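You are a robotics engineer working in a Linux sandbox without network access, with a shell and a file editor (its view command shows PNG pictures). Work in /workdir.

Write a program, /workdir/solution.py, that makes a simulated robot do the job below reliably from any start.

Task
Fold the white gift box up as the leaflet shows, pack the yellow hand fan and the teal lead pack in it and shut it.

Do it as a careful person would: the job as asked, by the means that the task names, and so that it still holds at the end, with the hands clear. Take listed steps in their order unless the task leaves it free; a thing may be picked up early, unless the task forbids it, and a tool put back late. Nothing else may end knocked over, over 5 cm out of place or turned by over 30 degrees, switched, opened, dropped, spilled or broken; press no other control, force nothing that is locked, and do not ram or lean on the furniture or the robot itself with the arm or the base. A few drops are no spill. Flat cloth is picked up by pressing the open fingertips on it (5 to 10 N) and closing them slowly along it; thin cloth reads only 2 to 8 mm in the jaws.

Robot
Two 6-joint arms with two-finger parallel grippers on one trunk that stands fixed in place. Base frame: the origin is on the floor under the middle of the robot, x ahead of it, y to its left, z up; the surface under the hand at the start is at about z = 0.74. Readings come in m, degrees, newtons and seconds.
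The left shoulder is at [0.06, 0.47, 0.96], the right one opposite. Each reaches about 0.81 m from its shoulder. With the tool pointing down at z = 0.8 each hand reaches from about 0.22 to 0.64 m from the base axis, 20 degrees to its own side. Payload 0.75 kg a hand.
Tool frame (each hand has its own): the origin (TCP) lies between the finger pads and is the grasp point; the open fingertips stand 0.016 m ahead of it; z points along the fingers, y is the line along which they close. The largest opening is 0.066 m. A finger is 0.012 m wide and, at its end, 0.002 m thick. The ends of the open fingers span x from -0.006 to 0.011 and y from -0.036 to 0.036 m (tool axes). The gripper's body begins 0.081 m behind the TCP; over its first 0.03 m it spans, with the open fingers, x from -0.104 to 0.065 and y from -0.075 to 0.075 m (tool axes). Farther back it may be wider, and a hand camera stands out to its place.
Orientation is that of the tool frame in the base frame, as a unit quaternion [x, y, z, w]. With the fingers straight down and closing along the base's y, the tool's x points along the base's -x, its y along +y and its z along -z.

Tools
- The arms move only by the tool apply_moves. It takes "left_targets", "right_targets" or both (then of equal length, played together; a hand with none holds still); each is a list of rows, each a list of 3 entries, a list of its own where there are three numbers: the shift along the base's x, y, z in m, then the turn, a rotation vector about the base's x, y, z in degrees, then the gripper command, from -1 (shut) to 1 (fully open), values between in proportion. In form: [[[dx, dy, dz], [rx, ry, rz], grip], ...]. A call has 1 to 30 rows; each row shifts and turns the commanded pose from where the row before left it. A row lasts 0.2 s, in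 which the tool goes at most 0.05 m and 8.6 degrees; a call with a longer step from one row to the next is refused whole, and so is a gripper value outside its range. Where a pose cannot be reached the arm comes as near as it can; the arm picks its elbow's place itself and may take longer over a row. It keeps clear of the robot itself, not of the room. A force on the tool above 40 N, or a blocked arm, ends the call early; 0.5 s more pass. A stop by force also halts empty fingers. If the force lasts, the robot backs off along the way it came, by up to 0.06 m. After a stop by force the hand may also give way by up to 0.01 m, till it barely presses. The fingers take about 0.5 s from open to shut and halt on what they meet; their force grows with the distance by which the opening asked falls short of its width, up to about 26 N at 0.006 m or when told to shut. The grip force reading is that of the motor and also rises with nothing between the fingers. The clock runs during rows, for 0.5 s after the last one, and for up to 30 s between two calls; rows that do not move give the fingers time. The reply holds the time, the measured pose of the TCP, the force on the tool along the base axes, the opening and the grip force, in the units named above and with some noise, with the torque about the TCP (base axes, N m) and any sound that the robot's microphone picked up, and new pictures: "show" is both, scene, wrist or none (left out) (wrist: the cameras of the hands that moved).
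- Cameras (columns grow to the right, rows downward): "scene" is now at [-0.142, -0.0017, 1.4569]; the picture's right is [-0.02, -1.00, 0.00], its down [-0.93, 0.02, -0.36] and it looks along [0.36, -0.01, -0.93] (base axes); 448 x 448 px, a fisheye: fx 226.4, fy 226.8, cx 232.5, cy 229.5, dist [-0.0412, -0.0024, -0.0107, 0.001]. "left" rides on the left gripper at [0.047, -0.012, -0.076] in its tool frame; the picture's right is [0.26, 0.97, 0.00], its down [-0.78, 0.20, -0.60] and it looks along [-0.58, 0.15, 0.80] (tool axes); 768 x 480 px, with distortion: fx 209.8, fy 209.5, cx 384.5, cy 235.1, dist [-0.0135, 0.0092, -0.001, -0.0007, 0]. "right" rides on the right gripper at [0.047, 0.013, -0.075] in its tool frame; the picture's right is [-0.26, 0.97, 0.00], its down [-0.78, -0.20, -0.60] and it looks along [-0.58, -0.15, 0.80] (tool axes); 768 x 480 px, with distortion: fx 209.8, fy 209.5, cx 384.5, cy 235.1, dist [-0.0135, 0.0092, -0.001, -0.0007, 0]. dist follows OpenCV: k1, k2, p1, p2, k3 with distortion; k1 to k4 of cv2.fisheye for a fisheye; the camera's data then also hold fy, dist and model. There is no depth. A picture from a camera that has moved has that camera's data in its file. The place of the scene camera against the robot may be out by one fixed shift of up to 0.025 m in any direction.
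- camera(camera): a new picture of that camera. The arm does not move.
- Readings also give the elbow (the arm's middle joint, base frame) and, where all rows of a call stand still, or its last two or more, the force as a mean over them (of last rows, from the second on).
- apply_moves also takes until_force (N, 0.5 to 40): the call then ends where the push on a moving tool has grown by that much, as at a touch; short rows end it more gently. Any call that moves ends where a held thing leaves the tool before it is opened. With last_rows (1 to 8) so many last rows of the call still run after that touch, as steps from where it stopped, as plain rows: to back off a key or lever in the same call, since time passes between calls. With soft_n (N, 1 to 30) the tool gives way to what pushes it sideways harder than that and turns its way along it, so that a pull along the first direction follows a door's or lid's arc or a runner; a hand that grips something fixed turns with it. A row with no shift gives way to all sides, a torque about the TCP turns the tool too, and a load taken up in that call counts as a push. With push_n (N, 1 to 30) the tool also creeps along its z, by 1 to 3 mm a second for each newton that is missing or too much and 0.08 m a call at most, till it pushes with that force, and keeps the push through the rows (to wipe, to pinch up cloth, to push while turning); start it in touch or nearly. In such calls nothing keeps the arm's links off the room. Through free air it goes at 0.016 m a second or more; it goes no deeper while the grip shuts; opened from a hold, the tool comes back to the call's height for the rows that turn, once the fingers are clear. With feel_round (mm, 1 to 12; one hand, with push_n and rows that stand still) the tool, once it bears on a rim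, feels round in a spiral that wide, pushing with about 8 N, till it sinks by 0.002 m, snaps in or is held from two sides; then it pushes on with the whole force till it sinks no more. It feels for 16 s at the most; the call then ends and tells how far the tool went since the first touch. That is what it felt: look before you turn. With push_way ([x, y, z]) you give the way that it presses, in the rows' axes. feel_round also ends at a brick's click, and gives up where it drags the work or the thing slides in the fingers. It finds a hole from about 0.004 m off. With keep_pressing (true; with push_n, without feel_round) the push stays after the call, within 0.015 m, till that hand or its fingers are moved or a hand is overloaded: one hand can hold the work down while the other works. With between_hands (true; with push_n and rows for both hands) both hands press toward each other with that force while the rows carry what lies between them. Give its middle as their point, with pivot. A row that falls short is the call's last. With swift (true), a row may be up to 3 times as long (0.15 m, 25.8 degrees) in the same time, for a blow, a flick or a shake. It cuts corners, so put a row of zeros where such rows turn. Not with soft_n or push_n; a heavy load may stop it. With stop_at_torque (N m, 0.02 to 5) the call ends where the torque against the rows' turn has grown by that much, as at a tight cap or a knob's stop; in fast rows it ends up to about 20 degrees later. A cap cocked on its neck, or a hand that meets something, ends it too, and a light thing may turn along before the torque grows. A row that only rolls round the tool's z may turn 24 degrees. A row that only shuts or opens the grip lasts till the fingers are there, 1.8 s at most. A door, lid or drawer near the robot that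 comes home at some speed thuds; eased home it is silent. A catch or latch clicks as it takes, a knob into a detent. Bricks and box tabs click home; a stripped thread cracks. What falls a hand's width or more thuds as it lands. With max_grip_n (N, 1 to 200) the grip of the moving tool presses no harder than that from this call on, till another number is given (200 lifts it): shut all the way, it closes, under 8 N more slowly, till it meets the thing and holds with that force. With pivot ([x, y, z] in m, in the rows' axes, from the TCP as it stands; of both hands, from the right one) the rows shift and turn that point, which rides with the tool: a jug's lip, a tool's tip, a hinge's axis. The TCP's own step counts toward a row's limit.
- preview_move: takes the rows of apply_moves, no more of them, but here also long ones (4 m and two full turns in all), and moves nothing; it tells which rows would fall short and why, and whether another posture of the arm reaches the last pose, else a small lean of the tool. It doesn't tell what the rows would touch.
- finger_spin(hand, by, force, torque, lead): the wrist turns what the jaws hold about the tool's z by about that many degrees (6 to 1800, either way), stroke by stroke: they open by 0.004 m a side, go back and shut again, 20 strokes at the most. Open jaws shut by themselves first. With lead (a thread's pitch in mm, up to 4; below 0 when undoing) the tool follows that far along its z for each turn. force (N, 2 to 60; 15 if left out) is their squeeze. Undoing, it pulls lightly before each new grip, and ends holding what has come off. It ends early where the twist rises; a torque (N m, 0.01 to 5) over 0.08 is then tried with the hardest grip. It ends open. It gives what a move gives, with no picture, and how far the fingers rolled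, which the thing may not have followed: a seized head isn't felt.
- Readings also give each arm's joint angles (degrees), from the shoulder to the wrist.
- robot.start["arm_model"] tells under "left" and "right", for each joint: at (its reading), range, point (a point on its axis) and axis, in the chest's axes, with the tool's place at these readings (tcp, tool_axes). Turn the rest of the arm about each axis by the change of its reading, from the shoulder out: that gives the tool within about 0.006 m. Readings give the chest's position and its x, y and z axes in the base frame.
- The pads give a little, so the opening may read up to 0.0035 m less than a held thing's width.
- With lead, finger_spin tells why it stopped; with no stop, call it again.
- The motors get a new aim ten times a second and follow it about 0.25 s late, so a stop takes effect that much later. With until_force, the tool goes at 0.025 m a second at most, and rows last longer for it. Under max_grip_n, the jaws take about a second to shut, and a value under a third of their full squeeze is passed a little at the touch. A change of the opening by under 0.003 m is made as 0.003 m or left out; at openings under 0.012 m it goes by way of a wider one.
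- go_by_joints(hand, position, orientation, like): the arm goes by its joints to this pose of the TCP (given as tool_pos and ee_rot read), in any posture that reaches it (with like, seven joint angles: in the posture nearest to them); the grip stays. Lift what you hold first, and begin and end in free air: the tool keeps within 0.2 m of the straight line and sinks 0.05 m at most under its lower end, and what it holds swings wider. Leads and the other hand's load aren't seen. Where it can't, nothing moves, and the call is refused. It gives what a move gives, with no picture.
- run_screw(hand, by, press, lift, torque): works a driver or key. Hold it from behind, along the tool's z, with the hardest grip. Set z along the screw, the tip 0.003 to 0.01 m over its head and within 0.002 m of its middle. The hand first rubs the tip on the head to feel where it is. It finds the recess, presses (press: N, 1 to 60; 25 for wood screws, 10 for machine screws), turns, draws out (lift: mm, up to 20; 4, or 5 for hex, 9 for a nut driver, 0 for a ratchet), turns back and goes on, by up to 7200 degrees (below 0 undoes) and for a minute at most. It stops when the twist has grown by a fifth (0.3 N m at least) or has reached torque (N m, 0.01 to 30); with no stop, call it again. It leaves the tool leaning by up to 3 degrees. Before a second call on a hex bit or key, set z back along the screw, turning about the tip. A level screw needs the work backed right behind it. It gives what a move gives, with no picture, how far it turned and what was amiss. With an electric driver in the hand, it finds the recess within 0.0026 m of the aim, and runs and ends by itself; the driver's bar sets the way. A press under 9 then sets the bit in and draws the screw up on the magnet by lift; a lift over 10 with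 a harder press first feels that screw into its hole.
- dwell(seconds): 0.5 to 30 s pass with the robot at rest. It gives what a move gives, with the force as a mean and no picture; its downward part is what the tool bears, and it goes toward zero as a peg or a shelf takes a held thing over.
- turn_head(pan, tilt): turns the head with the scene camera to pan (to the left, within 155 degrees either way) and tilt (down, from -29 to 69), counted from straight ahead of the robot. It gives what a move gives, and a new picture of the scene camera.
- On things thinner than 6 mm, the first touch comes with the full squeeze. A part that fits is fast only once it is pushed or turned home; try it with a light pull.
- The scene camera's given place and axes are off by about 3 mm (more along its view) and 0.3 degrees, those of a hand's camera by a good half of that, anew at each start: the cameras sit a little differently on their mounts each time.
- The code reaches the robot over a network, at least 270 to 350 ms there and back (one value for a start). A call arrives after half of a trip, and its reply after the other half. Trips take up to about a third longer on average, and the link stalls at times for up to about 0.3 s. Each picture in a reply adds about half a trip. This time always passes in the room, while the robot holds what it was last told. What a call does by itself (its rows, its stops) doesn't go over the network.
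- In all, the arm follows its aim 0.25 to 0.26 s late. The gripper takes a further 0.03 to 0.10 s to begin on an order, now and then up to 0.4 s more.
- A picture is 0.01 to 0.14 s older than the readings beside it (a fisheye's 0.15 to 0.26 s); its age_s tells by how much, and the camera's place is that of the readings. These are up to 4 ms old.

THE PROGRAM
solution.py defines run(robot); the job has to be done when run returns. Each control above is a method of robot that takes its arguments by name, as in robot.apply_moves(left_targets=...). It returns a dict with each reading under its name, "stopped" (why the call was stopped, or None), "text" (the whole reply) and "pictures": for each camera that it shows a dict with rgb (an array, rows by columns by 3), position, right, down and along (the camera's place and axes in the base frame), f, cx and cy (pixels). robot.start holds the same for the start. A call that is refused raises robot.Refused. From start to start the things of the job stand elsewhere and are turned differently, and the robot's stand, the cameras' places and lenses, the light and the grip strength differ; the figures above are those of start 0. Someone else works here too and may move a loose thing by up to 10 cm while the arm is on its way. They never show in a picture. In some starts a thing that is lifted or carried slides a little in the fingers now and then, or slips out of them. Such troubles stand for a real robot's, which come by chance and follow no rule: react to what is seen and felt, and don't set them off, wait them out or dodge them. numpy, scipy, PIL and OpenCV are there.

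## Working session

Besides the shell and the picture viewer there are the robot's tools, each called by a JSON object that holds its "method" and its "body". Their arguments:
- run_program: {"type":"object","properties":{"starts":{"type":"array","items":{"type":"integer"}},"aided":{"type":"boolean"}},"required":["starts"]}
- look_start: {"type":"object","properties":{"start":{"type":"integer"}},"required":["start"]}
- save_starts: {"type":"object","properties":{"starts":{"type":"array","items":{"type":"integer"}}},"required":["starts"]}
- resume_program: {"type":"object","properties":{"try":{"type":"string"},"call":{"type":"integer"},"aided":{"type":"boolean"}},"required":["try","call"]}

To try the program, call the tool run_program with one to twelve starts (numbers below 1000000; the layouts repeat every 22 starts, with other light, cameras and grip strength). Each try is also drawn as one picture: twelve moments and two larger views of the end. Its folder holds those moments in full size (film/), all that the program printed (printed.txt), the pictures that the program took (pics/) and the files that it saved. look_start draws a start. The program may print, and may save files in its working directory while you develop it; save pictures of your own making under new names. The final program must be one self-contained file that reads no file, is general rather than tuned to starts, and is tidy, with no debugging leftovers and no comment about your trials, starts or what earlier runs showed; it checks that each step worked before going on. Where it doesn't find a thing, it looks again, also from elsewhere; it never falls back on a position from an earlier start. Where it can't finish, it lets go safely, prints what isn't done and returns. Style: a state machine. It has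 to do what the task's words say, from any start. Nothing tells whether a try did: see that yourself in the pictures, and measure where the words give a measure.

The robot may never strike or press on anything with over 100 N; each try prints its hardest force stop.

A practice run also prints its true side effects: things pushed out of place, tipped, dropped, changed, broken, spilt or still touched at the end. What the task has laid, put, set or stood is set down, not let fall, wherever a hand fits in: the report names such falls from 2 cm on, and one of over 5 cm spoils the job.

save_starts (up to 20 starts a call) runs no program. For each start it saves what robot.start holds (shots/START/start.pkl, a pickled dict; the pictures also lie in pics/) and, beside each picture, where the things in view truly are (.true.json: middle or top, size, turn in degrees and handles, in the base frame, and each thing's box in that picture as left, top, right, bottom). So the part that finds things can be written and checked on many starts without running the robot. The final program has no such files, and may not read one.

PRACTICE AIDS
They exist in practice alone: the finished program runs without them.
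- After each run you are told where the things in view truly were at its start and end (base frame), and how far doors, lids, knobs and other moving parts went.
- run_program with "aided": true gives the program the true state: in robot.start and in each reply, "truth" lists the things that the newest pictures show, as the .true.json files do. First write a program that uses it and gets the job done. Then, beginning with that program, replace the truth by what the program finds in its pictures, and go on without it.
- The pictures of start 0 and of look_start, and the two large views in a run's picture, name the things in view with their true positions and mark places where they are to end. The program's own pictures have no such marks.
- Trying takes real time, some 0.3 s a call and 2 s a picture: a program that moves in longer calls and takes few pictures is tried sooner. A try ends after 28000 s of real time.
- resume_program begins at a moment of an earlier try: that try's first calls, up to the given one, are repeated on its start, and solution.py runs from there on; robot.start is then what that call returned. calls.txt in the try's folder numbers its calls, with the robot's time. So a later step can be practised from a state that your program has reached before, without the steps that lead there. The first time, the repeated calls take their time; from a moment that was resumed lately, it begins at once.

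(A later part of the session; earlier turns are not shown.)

```bash
cd /workdir; ls; wc -l dev/p[1-9]*_*.py
```

```text
__pycache__
all_left.png
all_scene.png
dev
dev_bak_065
dev_bak_072
dev_bak_075
dev_bak_079
dev_bak_080
dev_bak_084
dev_bak_085
dev_bak_087
dev_bak_090
dev_bak_091
dev_bak_092
geo.py
mk
mr
pics
runs
shots
sol_082.py
solution.py
start0
tab.py
v.png
  125 dev/p1_arm.py
  122 dev/p2_box.py
  286 dev/p3_see.py
  119 dev/p3t_things.py
  197 dev/p4_move.py
  179 dev/p5_hands.py
  317 dev/p6_job.py
  215 dev/p7_pack.py
  200 dev/p8_lid.py
   98 dev/p9_run.py
 1858 total
```

```bash
cd /workdir; grep -n -i "force limit\|stopped\|again\|STATE\|trouble" runs/093_start156/dbg.txt | head -60; cat runs/093_start156/printed.txt | head -40
```

```text
122:  !! 147 stopped in row 2 (left hand): the force on the tool passed its limit at 40 N (the readings are from after the stop); the commanded pose is now the measured one []
123:  !! 150 stopped in row 1 (left hand): the force on the tool passed its limit at 40 N (the readings are from after the stop); the commanded pose is now the measured one []
124:>> Trouble in "fold the left side": stopped in row 1 (left hand): the force on the tool passed its limit at 40 N (the readings are from after the stop); the commanded pose is now the measured one.
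141:  !! 172 stopped in row 5 (right hand): the force on the tool passed its limit at 46 N (the readings are from after the stop); the commanded pose is now the measured one []
286:  !! 338 stopped in row 3 (left hand): the held thing left the tool; the commanded pose is now the measured one []
289:  !! 342 stopped in row 4 (left hand): the held thing left the tool; the commanded pose is now the measured one []
303:  !! 351 stopped in row 3 (left hand): the held thing left the tool; the commanded pose is now the measured one []
Trouble in "fold the left side": stopped in row 1 (left hand): the force on the tool passed its limit at 40 N (the readings are from after the stop); the commanded pose is now the measured one.
Done: the box is folded, packed and shut.
n374 real 923 (380, -4, -2.0, 0) lid=91
```

```bash
cd /workdir; sed -n 95,165p runs/093_start156/dbg.txt | cut -c1-260
```

```text
#115 turn_in_ea l e[-2 -2  0] w0.8 | lbe=154
#116 turn_in_ea l e[ 0 -2  0] w0.8 | lbe=87
#117 turn_in_ea r e[-3 -1 -1] w0.8 | box=(391,3,1.0,0) rbe=152
#118 turn_in_ea r e[-2 -3  1] w0.8 | box=(389,2,1.0,1) rbe=84
#119 turn_in_ea l e[ 0  1 -1] r e[-2  1 -1] | back=81 lbe=81 rbe=80
  insp(306+18428* 305+18436 243+18239) 122 t272 [393.  -1.   1.] err [-1.1 -1.3 -0.6] front=90/91 back=79/81 lid=-88/-90 lfe=-38/-39 lbe=82/81 lw=88/88 rfe=-38/-39 rbe=81/80 rw=84/82
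== turn in the front ears 122 t272
#124 pinch_ears<turn_in_ea l e[-1  0 -1] w0.8 r e[-2  0 -1] w0.8 | lfe=-37
#125 turn_in_ea l e[-2  0 -1] w0.8 r e[-2  0 -2] w0.8 | box=(384,0,0.0,1) front=88 lfe=79 rfe=80
#126 turn_in_ea l e[-2 -2 -1] w0.8 | back=77 lfe=132
#127 turn_in_ea l e[ 0  0 -1] w0.8 | lfe=71
#128 turn_in_ea r e[-2 -2 -1] w0.8 | rfe=133
#129 turn_in_ea r e[1 1 0] w0.8 | box=(386,0,1.0,1) rfe=72
#130 turn_in_ea l e[ 0  1 -3] r e[-1  1 -1] | lfe=68 rfe=68
  insp(317+17905* 311+17905 266+17758) 133 t306 [390.  -3.   0.] err [-0.9 -0.9 -1. ] front=87/87 back=75/77 lid=-86/-90 lfe=73/68 lbe=82/81 lw=87/88 rfe=73/68 rbe=81/80 rw=84/82
== fold the left side 133 t306
#134 travel<hold | lid=-87
#135 hold<pin r e[-2  0 -2] | 
  insp(142+7916* 141+7915) 136 t315 [391.  -2.   0.] err [-0.4  0.1 -1. ] front=87/87 back=75/76 lid=-87/-87 lfe=74/68 lbe=83/81 lw=87/88 rfe=73/68 rbe=81/80 rw=85/82
#138 squeeze_fr<fold_side l e[-1  4 -2] | lfe=162
#139 squeeze_fr<fold_side l e[ 0  0 -1] | lfe=85
#141 scoop<crease_sid l e[-3 -2 -1] | 
#142 scoop<crease_sid l e[-3  0 -3] | li=48 lt=14
#143 scoop<crease_sid l e[ 0  1 -1] | li=78 lt=5
#144 scoop<crease_sid l e[ 1 -1 -1] w0.8 | li=81
#145 crease_sid<fold_side l e[-2  1 -3] w0.8 | back=75 lbe=88 lfe=89 li=7 lo=87 lt=-4
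#146 crease_sid<fold_side l e[ 0  0 -1] | lbe=86 li=29 lo=77 lt=0
  !! 147 stopped in row 2 (left hand): the force on the tool passed its limit at 40 N (the readings are from after the stop); the commanded pose is now the measured one []
  !! 150 stopped in row 1 (left hand): the force on the tool passed its limit at 40 N (the readings are from after the stop); the commanded pose is now the measured one []
>> Trouble in "fold the left side": stopped in row 1 (left hand): the force on the tool passed its limit at 40 N (the readings are from after the stop); the commanded pose is now the measured one.
#155 back_off<take_stock l e[0 0 0] r e[0 0 0] | lbe=84 li=26 lo=73
#156 back_off<take_stock l e[ 0  2 -2] r e[1 1 2] | box=(376,-14,6.0,13) lbe=81 lfe=87 li=35 lid=-84 lo=59
#157 travel<back_off | lfe=85 lo=39
  insp(439+24847 446+25172* 390+24484) 160 t364 [382. -18.   5.] err [ 1.3 -1.9 -1.1] front=93/88 back=62/75 lid=-85/-84 lfe=88/85 lbe=80/81 lw=87/88 lo=40/39 lt=18/1 li=22/36 rfe=72/68 rbe=81/80 rw=83/82
== fold the left side 160 t364
#161 travel<hold | box=(376,-15,6.0,9)
#162 hold<pin r e[-1  1 -2] | box=(375,-15,6.0,0)
  insp(82+6915* 81+6919) 163 t373 [379. -16.   5.] err [-1.3  0.9 -1.2] front=93/88 back=73/74 lid=-83/-84 lfe=88/85 lbe=81/81 lw=87/88 lo=41/39 lt=18/1 li=22/36 rfe=72/68 rbe=81/80 rw=85/82
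#165 squeeze_fr<fold_side l e[ 0  3 -2] | front=90 lfe=161 lo=37
#166 squeeze_fr<fold_side l e[ 0 -1 -1] | lfe=90
#167 travel<scoop | li=64 lo=22 lt=6
#168 scoop<crease_sid l e[-1 -2 -1] | li=80 lo=17 lt=8
#169 scoop<crease_sid l e[-2  1 -4] | li=49 lo=56 lt=3
#170 scoop<crease_sid l e[ 0 -1  0] | li=66 lo=65 lt=6
#171 scoop<crease_sid l e[-1  0 -1] | li=71 lo=58
  . MISSED scoop<crease_sid
  !! 172 stopped in row 5 (right hand): the force on the tool passed its limit at 46 N (the readings are from after the stop); the commanded pose is now the measured one []
#175 travel<scoop | back=71 box=(373,-11,6.0,0) front=87 li=33 lo=4 lt=0
#176 scoop<crease_sid l e[-1  1 -1] | li=24 lo=0 lt=-2
#177 scoop<crease_sid l e[-3  0 -4] | li=40 lo=16 lt=1
#178 scoop<crease_sid l e[ 0 -1 -2] | li=63 lo=9 lt=7
#179 scoop<crease_sid l e[ 1 -6  0] w1.5 | box=(373,-13,6.0,0) li=24 lo=5 lt=60
#180 crease_sid<fold_side l e[-1  4 -8] w1.3 | lbe=88 li=5 lo=86 lt=0
#181 crease_sid<fold_side l e[ 2 -1  1] | lbe=85 li=16 lo=79 lt=11
#182 crease_sid<fold_side l e[ 1  1 -2] w1.3 | lbe=89 li=3 lo=88 lt=5
#183 crease_sid<fold_side l e[ 0  0 -2] w1.1 | lbe=81 li=6 lo=4 lt=95
#184 crease_sid<fold_side l e[ 0  0 -2] | li=22 lo=31 lt=51
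#185 crease_sid<fold_side l e[-1  0 -4] | lo=28 lt=49
#186 roll_side<fold_side l e[-1  2 -3] | 
#187 roll_side<fold_side l e[-1  1 -5] | li=38 lo=44 lt=58
#188 let_go<square_bac r e[-1  2  0] | rw=80
  look(143) 190 t446 [375. -16.   6.] err [-2.4 -1.8 -0.3] front=88/87 back=69/71 lid=-82/-83 lfe=88/89 lbe=81/81 lw=87/87 lo=41/44 lt=18/57 li=22/38 rfe=73/68 rbe=82/79 rw=85/80
#192 pinch_ears<square_bac r e[ 1 -1  2] w0.8 | 
#193 square_bac<roll_side r e[ 0 -2  3] w0.8 | back=91 lbe=87 lo=42 rbe=85
#194 square_bac<roll_side r e[-4 -2  0] w0.8 | box=(371,-11,5.0,0) lo=44
#195 roll_side<fold_side l e[ 0  2 -6] | box=(366,-13,7.0,1) lbe=89 li=31 lo=88 lt=50 rbe=88
#196 roll_side<fold_side l e[ 0  1 -3] | box=(362,-16,9.0,0) li=34 lt=55 rbe=90
#197 roll_side<fold_side l e[ 0  1 -1] | li=50 lt=53
#198 roll_side<fold_side l e[ 0  0 -2] | li=67 lt=61
#199 roll_side<fold_side l e[-1 -1 -2] | box=(360,-16,9.0,0) li=76 lt=75
#200 roll_side<fold_side l e[-2 -1 -2] | li=79 lo=90 lt=87
```

```bash
cd /workdir; cat dev/p1_arm.py dev/p2_box.py dev/p4_move.py
```

```text
"""Fold the white gift box, pack the hand fan and the lead pack in it, and shut it."""
import re
from collections import Counter
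from collections.abc import Callable
from dataclasses import dataclass
from functools import partial

import cv2
import numpy as np
from scipy.spatial.transform import Rotation

# ---------------------------------------------------------------- geometry and kinematics
# Lengths are in mm and angles in degrees throughout; only the robot's own calls use metres.

HANDS = ('left', 'right')
SIDE = {'left': 1, 'right': -1}
OTHER = {'left': 'right', 'right': 'left'}
TABLE = 740.0
TRUNK_X, TRUNK_Z = 180.0, 830.0             # the edge of the robot's trunk, which overhangs the table
UP = np.array([0.0, 0.0, 1.0])
TIP = np.array([2.5, 0.0, 16.0])            # middle of the shut fingertips in the tool frame
UPPER_ARM = np.array([59.55, 0.0, 300.0])
FOREARM, WRIST = 300.0, 199.8
SPIN_LIMIT = 172


def sin(a):
    return np.sin(np.radians(a))


def cos(a):
    return np.cos(np.radians(a))


def atan2(y, x):
    return np.degrees(np.arctan2(y, x))


def wrap(a):
    return (a + 180) % 360 - 180


def unit(v):
    v = np.asarray(v, float)
    return v / (np.linalg.norm(v, axis=-1, keepdims=True) + 1e-12)


def rot_x(a):
    return np.array([[1, 0, 0], [0, cos(a), -sin(a)], [0, sin(a), cos(a)]])


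def rot_y(a):
    return np.array([[cos(a), 0, sin(a)], [0, 1, 0], [-sin(a), 0, cos(a)]])


def rot_z(a):
    return np.array([[cos(a), -sin(a), 0], [sin(a), cos(a), 0], [0, 0, 1]])


def to_matrix(v):
    return Rotation.from_rotvec(v, degrees=True).as_matrix()


def to_vector(R):
    return Rotation.from_matrix(R).as_rotvec(degrees=True)


def tool_axes(along, closing):
    """Tool orientation with the fingers along one direction and closing as near as can be along another."""
    z = unit(along)
    y = unit(closing - z * np.dot(closing, z))
    return np.array([np.cross(y, z), y, z]).T


def shoulder(hand):
    return np.array([60.0, 470.0 * SIDE[hand], 960.0])


def chain(hand, q):
    """Elbow, wrist, tool orientation and the six joint axes."""
    s = SIDE[hand]
    waist = rot_z(-s * q[0])
    upper = waist @ rot_y(q[1])
    fore = upper @ rot_y(q[2])
    rolled = fore @ rot_z(-s * q[3])
    R = rolled @ rot_y(q[4]) @ rot_z(-s * q[5])
    elbow = shoulder(hand) + upper @ UPPER_ARM
    axes = [-s * UP, waist[:, 1], waist[:, 1], -s * fore[:, 2], rolled[:, 1], -s * R[:, 2]]
    return elbow, elbow + fore[:, 2] * FOREARM, R, axes


def forward(hand, q):
    _, wrist, R, _ = chain(hand, q)
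    return wrist + R[:, 2] * WRIST, R


def inverse(hand, p, R, near=None):
    """Joint angles for a TCP pose, with the wrist bent as at `near` or else down; None if it is out of reach."""
    s = SIDE[hand]
    w = p - R[:, 2] * WRIST - shoulder(hand)
    upper, offset = np.linalg.norm(UPPER_ARM), atan2(UPPER_ARM[0], UPPER_ARM[2])
    c = (w @ w - upper ** 2 - FOREARM ** 2) / (2 * upper * FOREARM)
    if abs(c) > 1:
        return None
    bend, waist = np.degrees(np.arccos(c)), atan2(w[1], w[0])
    lift = atan2(np.hypot(w[0], w[1]), w[2]) - atan2(FOREARM * sin(bend), upper + FOREARM * c) - offset
    M = (rot_z(waist) @ rot_y(lift + bend + offset)).T @ R
    pitch = np.degrees(np.arccos(np.clip(M[2, 2], -1, 1)))
    roll, spin = -s * atan2(M[1, 2], M[0, 2]), -s * atan2(M[2, 1], -M[2, 0])
    arm = [-s * waist, lift, bend + offset]
    postures = [np.array(arm + [roll, pitch, spin]), np.array(arm + [wrap(roll + 180), -pitch, wrap(spin + 180)])]
    return postures[0] if near is None else min(postures, key=lambda q: np.abs(wrap(q - near)).sum())


def motor_aim(hand, q, lean):
    """The aim under which the soft joints come to rest at q; lean (-1 to 1) is the way each one last turned."""
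    elbow, wrist, R, axes = chain(hand, q)
    origins = [shoulder(hand)] * 2 + [elbow] + [wrist] * 3
    weights = (((origins[0] + elbow) / 2, 7.8, 2), ((elbow + wrist) / 2, 7.8, 3), (wrist + R[:, 2] * 80, 8.8, 6))
    load = np.array([sum(axes[j] @ np.cross(at - origins[j], -UP) * n for at, n, upto in weights if j < upto)
                     for j in range(6)]) / 1000
    friction = np.array([0.11, 0.15 + 0.14 * abs(load[1]), 0.33, 0.13, 0.23, 0.18])
    return q + friction * lean - load * [0, 0.19, 0.13, 0.6, 0.3, 0]


# ---------------------------------------------------------------- the box
# Box frame: origin under the middle of the floor, x toward the lid, y to the left.

CARD = 1.5
HALF_W, HALF_L, HEIGHT = 53.5, 118.2, 75.0


def _panels():
    """name -> (parent, point on the hinge, way the flat panel runs from the hinge, outline)."""
    def both(half):
        return half + [(x, -y) for x, y in half[::-1]]

    ear = [(126.5, 116), (124.5, 139), (112.5, 164), (58, 164), (55.3, 160), (55.3, 116)]
    wing = [(229, 110), (204, 175.5), (175, 175.5), (158, 165), (146, 152), (136, 137), (131, 123), (129.5, 110)]
    panels = {
        'floor': (None, (0, 0), (0, 0), both([(-53.5, 118.2), (53.5, 118.2)])),
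        'front': ('floor', (-53.5, 0), (-1, 0), both([(-128.5, 116), (-53.5, 116)])),
        'back': ('floor', (53.5, 0), (1, 0), both([(53.5, 116), (128.5, 116)])),
        'lid': ('back', (128.5, 0), (1, 0), both([(128.5, 110), (233, 110)])),
        'flap': ('lid', (233, 0), (1, 0), both([(233, 106.5), (281, 106.5), (296, 100), (302.5, 85)])),
    }
    for hand, s in SIDE.items():
        for name, parent, y, outline in (
                ('front ear', 'front', 116, [(-x, y) for x, y in ear]),
                ('back ear', 'back', 116, ear),
                ('wing', 'lid', 110, wing),
                ('outer', 'floor', 118.2, [(-54, 118.2), (-54, 193.3), (54, 193.3), (54, 118.2)]),
                ('top', hand + ' outer', 193.3, [(-51.5, 193.3), (-51.5, 198), (51.5, 198), (51.5, 193.3)]),
                ('inner', hand + ' top', 198, [(-51, 198), (-48.5, 271.5), (48.5, 271.5), (51, 198)])):
            panels[hand + ' ' + name] = (parent, (0, s * y), (0, s), [(x, s * y) for x, y in outline])
    return {name: (parent, np.array([*hinge, 0.0]), np.array([*out, 0.0]), np.array(outline, float))
            for name, (parent, hinge, out, outline) in panels.items()}


PANELS = _panels()
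NAMES = list(PANELS)
FOLDS = NAMES[1:]


def _edge_samples():
    """Points along the panels' edges: panel number, place, outward direction and whether it is a cut edge."""
    rows = []
    for i, (parent, hinge, out, outline) in enumerate(PANELS.values()):
        hinges = [(hinge, out)] + [p[1:3] for p in PANELS.values() if p[0] == NAMES[i]]
        for a, b in zip(outline, np.roll(outline, -1, axis=0)):
            length = np.linalg.norm(b - a)
            normal = unit([b[1] - a[1], a[0] - b[0]])
            normal *= np.sign(normal @ (a - outline.mean(0)))
            if length < 10:
                continue
            for t in np.arange(3, length - 2, 5) / length:
                at = a + t * (b - a)
                crease = any(abs((at - h[:2]) @ o[:2]) < 0.5 and o.any() for h, o in hinges)
                notch = at[0] < -128 and abs(at[1]) < 12
                tab = abs(at[1]) > 271 and 17 < abs(at[0]) < 39
                if not notch and not tab:
                    rows.append((i, *at, *normal, not crease))
    rows = np.array(rows)
    flat = np.zeros((len(rows), 1))
    return rows[:, 0].astype(int), np.c_[rows[:, 1:3], flat], np.c_[rows[:, 3:5], flat], rows[:, 5] > 0


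EDGE_PANEL, EDGE_AT, EDGE_OUT, EDGE_CUT = _edge_samples()


def lineage(name):
    return [name] + lineage(PANELS[name][0]) if name else []


CARRIES = np.array([[fold in lineage(name) for fold in FOLDS] for name in NAMES])


class Box:
    """Where the box lies (x, y, yaw) and how far each crease is folded."""

    def __init__(self, place, folds=None):
        self.place = np.array(place, float)
        self.folds = dict(folds or dict.fromkeys(FOLDS, 0.0))

    def but(self, folds=None, place=None):
        return Box(self.place if place is None else place, {**self.folds, **(folds or {})})

    def on_the_way(self, place, count):
        """The box at so many even stages of a slide to another place."""
        return [self.but(place=stage) for stage in np.linspace(self.place, place, count)]

    @property
    def axes(self):
        return rot_z(self.place[2])

    def point(self, x, y, z):
        return self.axes @ [x, y, z] + [self.place[0], self.place[1], TABLE]

    def local(self, p):
        return (p - self.point(0, 0, 0)) @ self.axes

    def frames(self):
        """name -> (R, t) that takes a point of the flat blank's middle plane to the room."""
        frames = {'floor': (self.axes, self.point(0, 0, CARD / 2))}
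        for name in FOLDS:
            parent, hinge, out, _ = PANELS[name]
            R, t = frames[parent]
            turn = (rot_y(-out[0] * self.folds[name]) if out[0] else rot_x(out[1] * self.folds[name]))
            frames[name] = (R @ turn, t + R @ (hinge - turn @ hinge))
        return frames


def first_hit(frames, origin, through):
    """How far each ray from origin goes till it meets card, as a share of the way to its point `through`."""
    nearest = np.full(len(through), np.inf)
    for name, (R, t) in frames.items():
        start, way = (origin - t) @ R, (through - origin) @ R
        share = -start[2] / np.where(np.abs(way[:, 2]) < 1e-9, 1e-9, way[:, 2])
        at = start[:2] + share[:, None] * way[:, :2]
        outline = PANELS[name][3]
        side = np.roll(outline, -1, axis=0) - outline
        cross = side[:, 0] * (at[:, 1:] - outline[:, 1]) - side[:, 1] * (at[:, :1] - outline[:, 0])
        inside = ((cross >= 0).all(1) | (cross <= 0).all(1)) & (share > 0)
        nearest = np.where(inside, np.minimum(nearest, share), nearest)
    return nearest


# ---------------------------------------------------------------- moving

class Trouble(Exception):
    """A step did not go as it should."""


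class Pose:
    """Middle of the fingertips, tool axes, opening of the jaws, and the force that the tips are to exert."""

    def __init__(self, tip, axes, gap=0.0, force=(0, 0, 0)):
        self.tip, self.axes, self.gap, self.force = np.array(tip, float), axes, gap, np.array(force, float)

    def but(self, by=(0, 0, 0), **changes):
        pose = Pose(**{**vars(self), **changes})
        pose.tip = pose.tip + by
        return pose

    def turned(self, centre, vector):
        R = to_matrix(vector)
        return Pose(centre + R @ (self.tip - centre), R @ self.axes, self.gap, R @ self.force)

    def toward(self, goal, share):
        turn = to_matrix(to_vector(goal.axes @ self.axes.T) * share)
        return Pose(self.tip + (goal.tip - self.tip) * share, turn @ self.axes,
                    self.gap + (goal.gap - self.gap) * share, self.force + (goal.force - self.force) * share)

    def shift_to(self, goal):
        return np.linalg.norm(goal.tip - self.tip)

    def turn_to(self, goal):
        return np.linalg.norm(to_vector(goal.axes @ self.axes.T))

    def rows_to(self, goal, step, turn):
        return max(self.shift_to(goal) / step, self.turn_to(goal) / turn, np.linalg.norm(goal.force - self.force) / 4)

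    def joints(self, hand, near=None):
        return inverse(hand, self.tip - self.axes @ TIP, self.axes, near)


def levers(hand, q):
    """Torque about each joint (N m) for each newton at the fingertips."""
    elbow, wrist, R, axes = chain(hand, q)
    tip = wrist + R @ (TIP + [0, 0, WRIST])
    return np.cross(axes, tip - np.array([shoulder(hand)] * 2 + [elbow] + [wrist] * 3)) / 1000


class Arms:
    """Moves the fingertips to true poses, allowing for the soft joints and the errors of their readings."""

    STIFFNESS = np.radians([43, 265, 227, 10, 37, 10])      # of the joints, in N m a degree

    def __init__(self, robot):
        self.robot, self.reply, self.sight = robot, robot.start, Sight()
        self.aim = {hand: self.read_pose(hand) for hand in HANDS}
        self.goal = {hand: self.pose(hand) for hand in HANDS}
        self.lean = {hand: np.zeros(6) for hand in HANDS}
        self.trim = {hand: np.zeros(6) for hand in HANDS}
        self.clicks = 0

    def call(self, control, **arguments):
        try:
            reply = getattr(self.robot, control)(**arguments)
        except self.robot.Refused as refusal:
            raise Trouble(f'{control} was refused: {refusal}') from refusal
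        self.reply = {**self.reply, 'pictures': {}, **reply}
        self.clicks += sum(line.count('click') for line in reply['text'].splitlines() if line.startswith('heard'))
        return self.reply

    def read_pose(self, hand):
        position, orientation = self.reply[hand + '_tool_pos'], self.reply[hand + '_ee_rot']
        return np.array(position) * 1000, Rotation.from_quat(orientation).as_matrix()

    def offsets(self, hand):
        return self.sight.error[hand][:6]

    def joints(self, hand):
        q = joint_readings(self.reply, hand)
        exact = inverse(hand, *self.read_pose(hand), q)
        return (q if exact is None or np.abs(exact - q).max() > 2 else exact) + self.offsets(hand)

    def gap(self, hand):
        return self.reply[hand + '_width'] * 1000

    def pose(self, hand):
        p, R = forward(hand, self.joints(hand))
        return Pose(p + R @ TIP, R, self.gap(hand))

    def stance(self, hand):
        """Where a hand has got to, with the opening that it was told."""
        return self.pose(hand).but(gap=self.goal[hand].gap)

    def solve(self, hand, pose, near):
        """The joint angles for a pose that are next to `near`, with the wrist's spin kept off its stop."""
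        q = pose.joints(hand, near)
        if q is None:
            raise Trouble(f'the {hand} hand cannot reach {pose.tip.round()}')
        q[5] = np.clip(near[5] + wrap(q[5] - near[5]), *(self.offsets(hand)[5] + np.array([-1, 1]) * SPIN_LIMIT))
        return q

    def goal_joints(self, hand):
        return self.solve(hand, self.goal[hand], self.joints(hand))

    def jump(self, hand, pose):
        """Goes to a pose by the joints, which also puts the robot's aim and ours in step again."""
        q = self.solve(hand, pose, self.joints(hand))
        p, R = self._aim(hand, pose, q)
        self.call('go_by_joints', hand=hand, position=(p / 1000).tolist(),
                  orientation=Rotation.from_matrix(R).as_quat().tolist(),
                  like=np.insert(q - self.offsets(hand), 2, 0).tolist())
        self.aim[hand], self.goal[hand] = (p, R), pose

    def _aim(self, hand, pose, q):
        aim = motor_aim(hand, q - self.offsets(hand), self.lean[hand]) + self.trim[hand]
        return forward(hand, aim + levers(hand, q) @ pose.force / self.STIFFNESS)

    def _row(self, hand, pose, q):
        """The row that takes the aim on to pose, and the joints there."""
        after = self.solve(hand, pose, q)
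        self.lean[hand] = np.clip(self.lean[hand] + (after - q) / 0.04, -1, 1)
        p, R = self._aim(hand, pose, after)
        shift, turn = p - self.aim[hand][0], to_vector(R @ self.aim[hand][1].T)
        if np.linalg.norm(shift) + np.linalg.norm(turn) < 1e-6:
            shift, turn = np.zeros(3), np.zeros(3)
        share = min(1, 49 / (np.linalg.norm(shift) + 1e-9), 8.5 / (np.linalg.norm(turn) + 1e-9))
        self.aim[hand] = (self.aim[hand][0] + shift * share, to_matrix(turn * share) @ self.aim[hand][1])
        grip = float(np.clip(pose.gap / 33 - 1, -1, 1))
        return [(shift * share / 1000).tolist(), (turn * share).tolist(), grip], after

    def _steps(self, paths, step, turn):
        """The poses of each hand from row to row."""
        paths = {hand: [self.goal[hand]] + (path if isinstance(path, list) else [path]) for hand, path in paths.items()}
        steps = []
        for i in range(1, max(map(len, paths.values()))):
            legs = {hand: (path[min(i, len(path)) - 1], path[min(i, len(path) - 1)]) for hand, path in paths.items()}
            count = 1 + int(max(a.rows_to(b, step, turn) for a, b in legs.values()) - 1e-6)
            steps += [{hand: a.toward(b, k / count) for hand, (a, b) in legs.items()} for k in range(1, count + 1)]
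        return steps

    def move(self, paths, step=30, turn=7, rest=0, show='none', sliding=False, **options):
        """Takes each hand in paths through its poses, by at most step mm and turn degrees in 0.2 s.

        One jolt on the way is borne with. With sliding, card may also slip out of the jaws."""
        steps, jolts = self._steps(paths, step, turn), 0
        if any(pose.joints(hand) is None for poses in steps for hand, pose in poses.items()):
            raise Trouble('a pose is out of reach')
        steps += steps[-1:] * rest
        while steps:
            targets = {}
            for hand in paths:
                q, targets[hand + '_targets'] = self.goal_joints(hand), []
                for poses in steps[:30]:
                    row, q = self._row(hand, poses[hand], q)
                    targets[hand + '_targets'].append(row)
                    self.goal[hand] = poses[hand]
            self.call('apply_moves', show=show if len(steps) <= 30 else 'none', **targets, **options)
            why = self.reply['stopped'] or ('a pose is out of reach' if 'out of reach' in self.reply['text'] else '')
            if not why:
                steps = steps[30:]
                continue
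            self.recover(paths)
            jolts += 'force' in why
            row = re.search(r'row (\d+)', why)
            if not row or not (sliding if 'left the tool' in why else 'force' in why and jolts < 2):
                raise Trouble(why)
            steps = steps[min(int(row.group(1)), len(steps) - 1):]

    def recover(self, moved):
        """After a stop, which makes both arms go slack: those that moved stay put, the other resumes its goal."""
        goals = {**self.goal, **{hand: self.stance(hand) for hand in moved}}
        for hand in sorted(HANDS, key=lambda hand: hand in moved):
            try:
                self.jump(hand, goals[hand])
            except Trouble:
                self.aim[hand], self.goal[hand] = self.read_pose(hand), self.stance(hand)

    def shortfall(self, hand):
        return self.goal_joints(hand) - self.joints(hand)

    def settle(self, *hands):
        """In free air: nudges joints that friction has caught off their goal, and learns what they still lack."""
        caught = [hand for hand in hands if self.pose(hand).shift_to(self.goal[hand]) > 3]
        for hand in caught:
            short = self.shortfall(hand)
            self.lean[hand] = np.where(np.abs(short) > 0.12, np.sign(short), self.lean[hand])
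        if caught:
            self.move({hand: self.goal[hand] for hand in caught}, rest=2)
        for hand in hands:
            self.trim[hand] = self.trim[hand] + 0.7 * np.clip(self.shortfall(hand), -0.5, 0.5)

    def view(self, camera):
        if camera not in self.reply['pictures']:
            self.call('camera', camera=camera)
        view = View(camera, self.reply)
        view.locate(self.sight.error[camera])
        return view
```

```bash
cd /workdir; cat dev/p5_hands.py; cat dev/p9_run.py
```

```text
# ---------------------------------------------------------------- working at the box
# Places and directions are given in the box's frame for the left hand, and mirrored for the right.

X, Y = np.array([1.0, 0.0, 0.0]), np.array([0.0, 1.0, 0.0])
OPEN = 66.0
CAMERAS = ('scene',) + HANDS


def lean(inward=0, ahead=0):
    """The way the fingers point: down, but turned toward the other hand and toward the lid."""
    return rot_x(-inward) @ rot_y(-ahead) @ -UP


def arc(hinge, out, angle, radius):
    """The point at that radius on a panel that lay along `out` and has been folded up by angle."""
    return hinge + (out * cos(angle) + UP * sin(angle)) * radius


def lookout(hand, x, y, height, spin=45, inward=0, ahead=0):
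    """A pose in the base frame from which a hand's camera looks at the table."""
    s = SIDE[hand]
    return Pose([x, y, TABLE + height], rot_x(-s * inward) @ rot_y(-ahead) @ rot_z(-s * spin) @ tool_axes(-UP, Y), OPEN)


def stretched(hand, pose):
    q = pose.joints(hand)
    return q is None or q[2] < 34 or q[1] > 66


def within_reach(hand, pose, least=0, about=None):
    """The pose with the hand leaning back toward the shoulder as far as the arm needs, freely or about one axis."""
    axis = unit(np.cross(UP, shoulder(hand) - pose.tip))
    axis = axis if about is None else about * np.sign(about @ axis)
    poses = [pose.but(axes=to_matrix(axis * angle) @ pose.axes) for angle in range(least, 36)]
    return next((near for near in poses if not stretched(hand, near)), poses[-1])


class Hands(Arms):
    """Poses, small moves and looks at the box."""

    def __init__(self, robot):
        super().__init__(robot)
        self.box = None         # the box as it was last seen or felt
        self.plan = None        # the box as the step in hand is to leave it
        self.latched = set()    # folds that no longer move

    @property
    def headroom(self):
        return 175.0 if self.box and self.box.folds['back'] > 45 else 120.0

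    def mirror(self, hand):
        return self.box.axes * [1, SIDE[hand], 1]

    def local(self, hand, point):
        return self.box.local(point) * [1, SIDE[hand], 1]

    def at(self, hand, point, along=-UP, closing=Y, gap=0, finger=0, force=(0, 0, 0), frame=None):
        """A pose with the point between the fingertips, or at the one on the side `finger` (1 or -1) of closing."""
        R, origin = frame or (self.box.axes, self.box.point(0, 0, 0))
        M = R * [1, SIDE[hand], 1]
        axes = tool_axes(M @ along, M @ closing * SIDE[hand])
        tip = origin + M @ point - axes[:, 1] * SIDE[hand] * finger * gap / 2
        return Pose(tip, axes, gap, self.mirror(hand) @ force)

    def overhead(self, hand, pose):
        """The pose raised over everything on the table, and drawn in as far as the arm needs."""
        pose = pose.but(tip=[*pose.tip[:2], max(pose.tip[2], TABLE + self.headroom)], force=(0, 0, 0))
        nearer = (pose.but(unit(shoulder(hand) - pose.tip) * [mm, mm, 0]) for mm in range(0, 300, 8))
        return next((near for near in nearer if not stretched(hand, near)), pose)

    def travel(self, goals):
        """Takes each hand up, across by its joints, and down to its goal."""
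        paths = {}
        for hand, goal in goals.items():
            ends = [self.overhead(hand, pose) for pose in (self.goal[hand], goal)]
            a, b = (pose.joints(hand) for pose in ends)
            if a is None or b is None:
                raise Trouble('a pose is out of reach')
            across = [forward(hand, q) for q in np.linspace(a, b, 5)[1:]]
            paths[hand] = [ends[0], *(self.overhead(hand, Pose(p + R @ TIP, R, goal.gap)) for p, R in across), goal]
        self.move(paths, step=45, turn=8.3)
        self.settle(*goals)

    def go_aside(self, *hands):
        """Takes hands out of each other's way, to where their cameras see the box."""
        def aside(hand):
            x, y, _ = self.box.place
            frame = np.eye(3), np.array([x, y if y * SIDE[hand] > 0 else 0, TABLE])
            return self.at(hand, [10, 200, self.headroom + 20], lean(10), Y - 0.15 * X, OPEN, frame=frame)

        self.travel({hand: aside(hand) for hand in hands})

    def hold(self, hand, pose, brace=(0, 0, 0)):
        """Presses the box on the table with the shut fingertips; brace is a side force against the other hand's."""
        self.travel({hand: pose.but(8 * UP)})
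        self.move({hand: [pose, pose.but(force=-13 * UP), pose.but(force=self.mirror(hand) @ brace - 13 * UP)]}, step=4)

    def pin(self, hand, pose, brace=(0, 0, 0)):
        """Holds the box down, and has the other hand's camera make sure that it is still where it was."""
        place = self.box.place.copy()
        self.hold(hand, pose, brace)
        self.inspect([OTHER[hand]])
        if np.linalg.norm(self.box.place - place) > 15:
            raise Trouble('the box has moved')

    def let_go(self, hand):
        """Lifts a hand that holds the box down and takes it aside."""
        pose = self.stance(hand)
        self.move({hand: [pose, pose.but(15 * UP), self.overhead(hand, pose)]})
        self.go_aside(hand)

    def pinches(self, hand):
        return 0.4 < self.gap(hand) < 5

    def check_pinch(self, hand, what):
        if not self.pinches(hand):
            raise Trouble(f'the {what} is not in the {hand} jaws')

    def scoop(self, hand, hinge, out, length, tilt=8, depth=24, firm=1.0):
        """Lifts a flat panel by its edge with the pad of one open finger, and pinches it upright.

        Gives a maker of poses for that finger on the panel's arc. A try that slips leaves the edge a
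        little raised, which gives the next one a better purchase."""
        def finger(angle, radius, push=0, down=0, gap=OPEN, tilt=tilt):
            force = -arc(0, out, angle, push * firm) - down * UP
            pose = self.at(hand, arc(centre, out, angle, radius), -arc(0, out, 90 - tilt, 1), out, gap, 1, force)
            return within_reach(hand, pose, about=pose.axes[:, 1])

        for _ in range(5):
            centre = np.array([*hinge, 0.0])
            self.travel({hand: finger(0, length + 3.5).but(8 * UP)})
            landing = [finger(0, length + 3.5), finger(0, length + 3.5, down=2.5), finger(0, length, 4, 2)]
            self.move({hand: landing}, step=4, rest=2)
            pose = self.pose(hand)
            touch = self.local(hand, pose.tip + pose.axes[:, 1] * SIDE[hand] * OPEN / 2) - centre
            centre = centre + touch @ UP * UP + np.clip(touch @ out - length, -2, 2) * out
            lifting = [finger(angle, length, 3) for angle in (0, 3, 15, 27, 39, 51, 63)]
            self.move({hand: [finger(0, length, 3.5, 1), *lifting]})
            closing = [finger(72, length - 4), finger(80, length - 24), finger(83, length - depth, gap=26)]
            self.move({hand: closing}, step=10, rest=1)
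            self.move({hand: finger(87, length - depth, gap=0, tilt=3)}, step=10, rest=3)
            if self.pinches(hand):
                return finger
            firm = min(firm + 0.05, 1)
        raise Trouble(f'the {hand} hand could not lift a panel off the table')

    def fit(self, views, box, place_doubt=(20, 20, 8), folds=None):
        """Fits a box's place and these folds, or else all that stand loose, to the edges in the pictures."""
        folds = folds or {name: 9 for name, angle in box.folds.items() if abs(angle) > 5 and name not in self.latched}
        return self.sight.fit(views, box, (25, 15, 8, 4, 3), place_doubt, folds)

    def look(self, cameras, **doubts):
        """Brings the box up to date where it can have changed only a little."""
        if self.fit([self.view(camera) for camera in cameras], self.box, **doubts) < 30:
            raise Trouble('the box does not look as it should')

    def inspect(self, cameras, folds=(), trust=250):
        """Finds the box anew: as planned, unless a wide search over its place and these folds beats that by trust."""
        views = [self.view(camera) for camera in cameras]
        outlines = Outlines(views)
        rivals = [self.plan.but()] + [outlines.search(box, folds) for box in dict.fromkeys((self.plan, self.box))]
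        merits = [self.fit(views, box) + outlines.score(box) for box in rivals]
        merits[0] += trust
        self.box = self.plan = rivals[int(np.argmax(merits))]

    def verify(self, cameras, *folds):
        """Makes sure that these folds have come out as planned."""
        plan = self.plan
        self.inspect(cameras, folds)
        for name in folds:
            seen, planned = self.box.folds[name], plan.folds[name]
            if abs(seen - planned) > 22:
                raise Trouble(f'the {name} fold stands at {seen:.0f} degrees, not {planned:.0f}')

    def confirm(self, *folds):
        """Takes both hands aside, and verifies the box from there."""
        self.go_aside(*HANDS)
        self.verify(HANDS, *folds)

# ---------------------------------------------------------------- the state machine

class Job(Shutting):

    def back_off(self):
        """Puts back what is carried, lets go of the box, and draws both hands back along their fingers."""
        self.recover(HANDS)
        grip, self.load = self.load, None
        if grip and self.holds(grip):
            self.travel({grip.hand: grip.pose(grip.place, 0, LOW)})
            self.put_down(grip, grip.place)
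        paths = {}
        for hand in HANDS:
            pose = self.pose(hand).but(gap=min(self.gap(hand) + 16, OPEN))
            paths[hand] = [pose, within_reach(hand, pose.but(-60 * pose.axes[:, 2] * (pose.tip[2] < TABLE + 250)))]
        self.move({hand: path[0] for hand, path in paths.items()}, rest=2, sliding=True, max_grip_n=200)
        self.move(paths, step=15, sliding=True)
        if self.box:
            self.go_aside(*HANDS)

    def take_stock(self):
        """Backs off, and finds out how the box stands now."""
        self.back_off()
        if self.box:
            changing = [name for name in FOLDS if abs(self.plan.folds[name] - self.box.folds[name]) > 15]
            self.inspect(CAMERAS, changing, trust=0)

    def has_strayed(self):
        return (np.abs(self.box.place - WORK) > ([50, 65, 15] if self.latched else [30, 35, 10])).any()

    def regroup(self):
        """After trouble: takes stock, and tries once to fetch the box back if it has strayed while its lid is open."""
        self.take_stock()
        if 'back' in self.creased and self.box.folds['lid'] < -60 and self.has_strayed():
            hand = min(HANDS, key=self.way_to_wing)
            try:
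                self.take_wing(hand)
                self.carry(hand, WORK)
                self.confirm()
            except Trouble:
                self.take_stock()


def step(action, *arguments):
    return lambda job: action(job, *arguments)


# state: (action, next state, state after trouble if not the same).
# An action raises Trouble where a check fails, and may name the next state itself.
STATES = {
    'find the box': (Job.survey, 'clear the table', None),
    'clear the table': (Job.clear_table, 'centre the flat box', None),
    'centre the flat box': (Job.centre_blank, 'fold the back wall', None),
    'fold the back wall': (Job.fold_back_wall, 'fold the front wall', None),
    'fold the front wall': (Job.fold_front_wall, 'turn in the back ears', None),
    'turn in the back ears': (step(Job.turn_in_ears, 'back'), 'turn in the front ears', None),
    'turn in the front ears': (step(Job.turn_in_ears, 'front'), 'fold the left side', None),
    'fold the left side': (step(Job.fold_side, 'left'), 'fold the right side', None),
    'fold the right side': (step(Job.fold_side, 'right'), 'pack the lead pack', None),
    'pack the lead pack': (step(Job.pack, LEAD_PACK), 'pack the hand fan', None),
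    'pack the hand fan': (step(Job.pack, HAND_FAN), 'fold the wings in', None),
    'fold the wings in': (Job.fold_wings, 'swing the lid over', 'return to the lid'),
    'swing the lid over': (Job.swing_lid, 'tuck the flap in', 'return to the lid'),
    'tuck the flap in': (Job.tuck_flap, 'press the lid shut', 'return to the lid'),
    'press the lid shut': (Job.press_lid, None, 'return to the lid'),
    'return to the lid': (Job.return_to_lid, 'fold the wings in', None),
}
TRIES = 4


def still_to_do(state):
    return [state] + still_to_do(STATES[state][1]) if state else []


def run(robot):
    job, state, troubles, upset = Job(robot), 'find the box', Counter(), False
    while state and troubles[state] < TRIES:
        action, following, fallback = STATES[state]
        try:
            if upset:
                job.regroup()
            upset = False
            state = action(job) or following
        except Trouble as trouble:
            print(f'Trouble in "{state}": {trouble}.')
            troubles[state] += 1
            upset = True
            if troubles[state] < TRIES:
                state = fallback or state
    if state is None:
        print('Done: the box is folded, packed and shut.')
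        return
    try:
        job.back_off()
    except Trouble as trouble:
        print(f'The hands could not be taken clear: {trouble}.')
    print('Not done: ' + ', '.join(still_to_do(state)) + '.')
```

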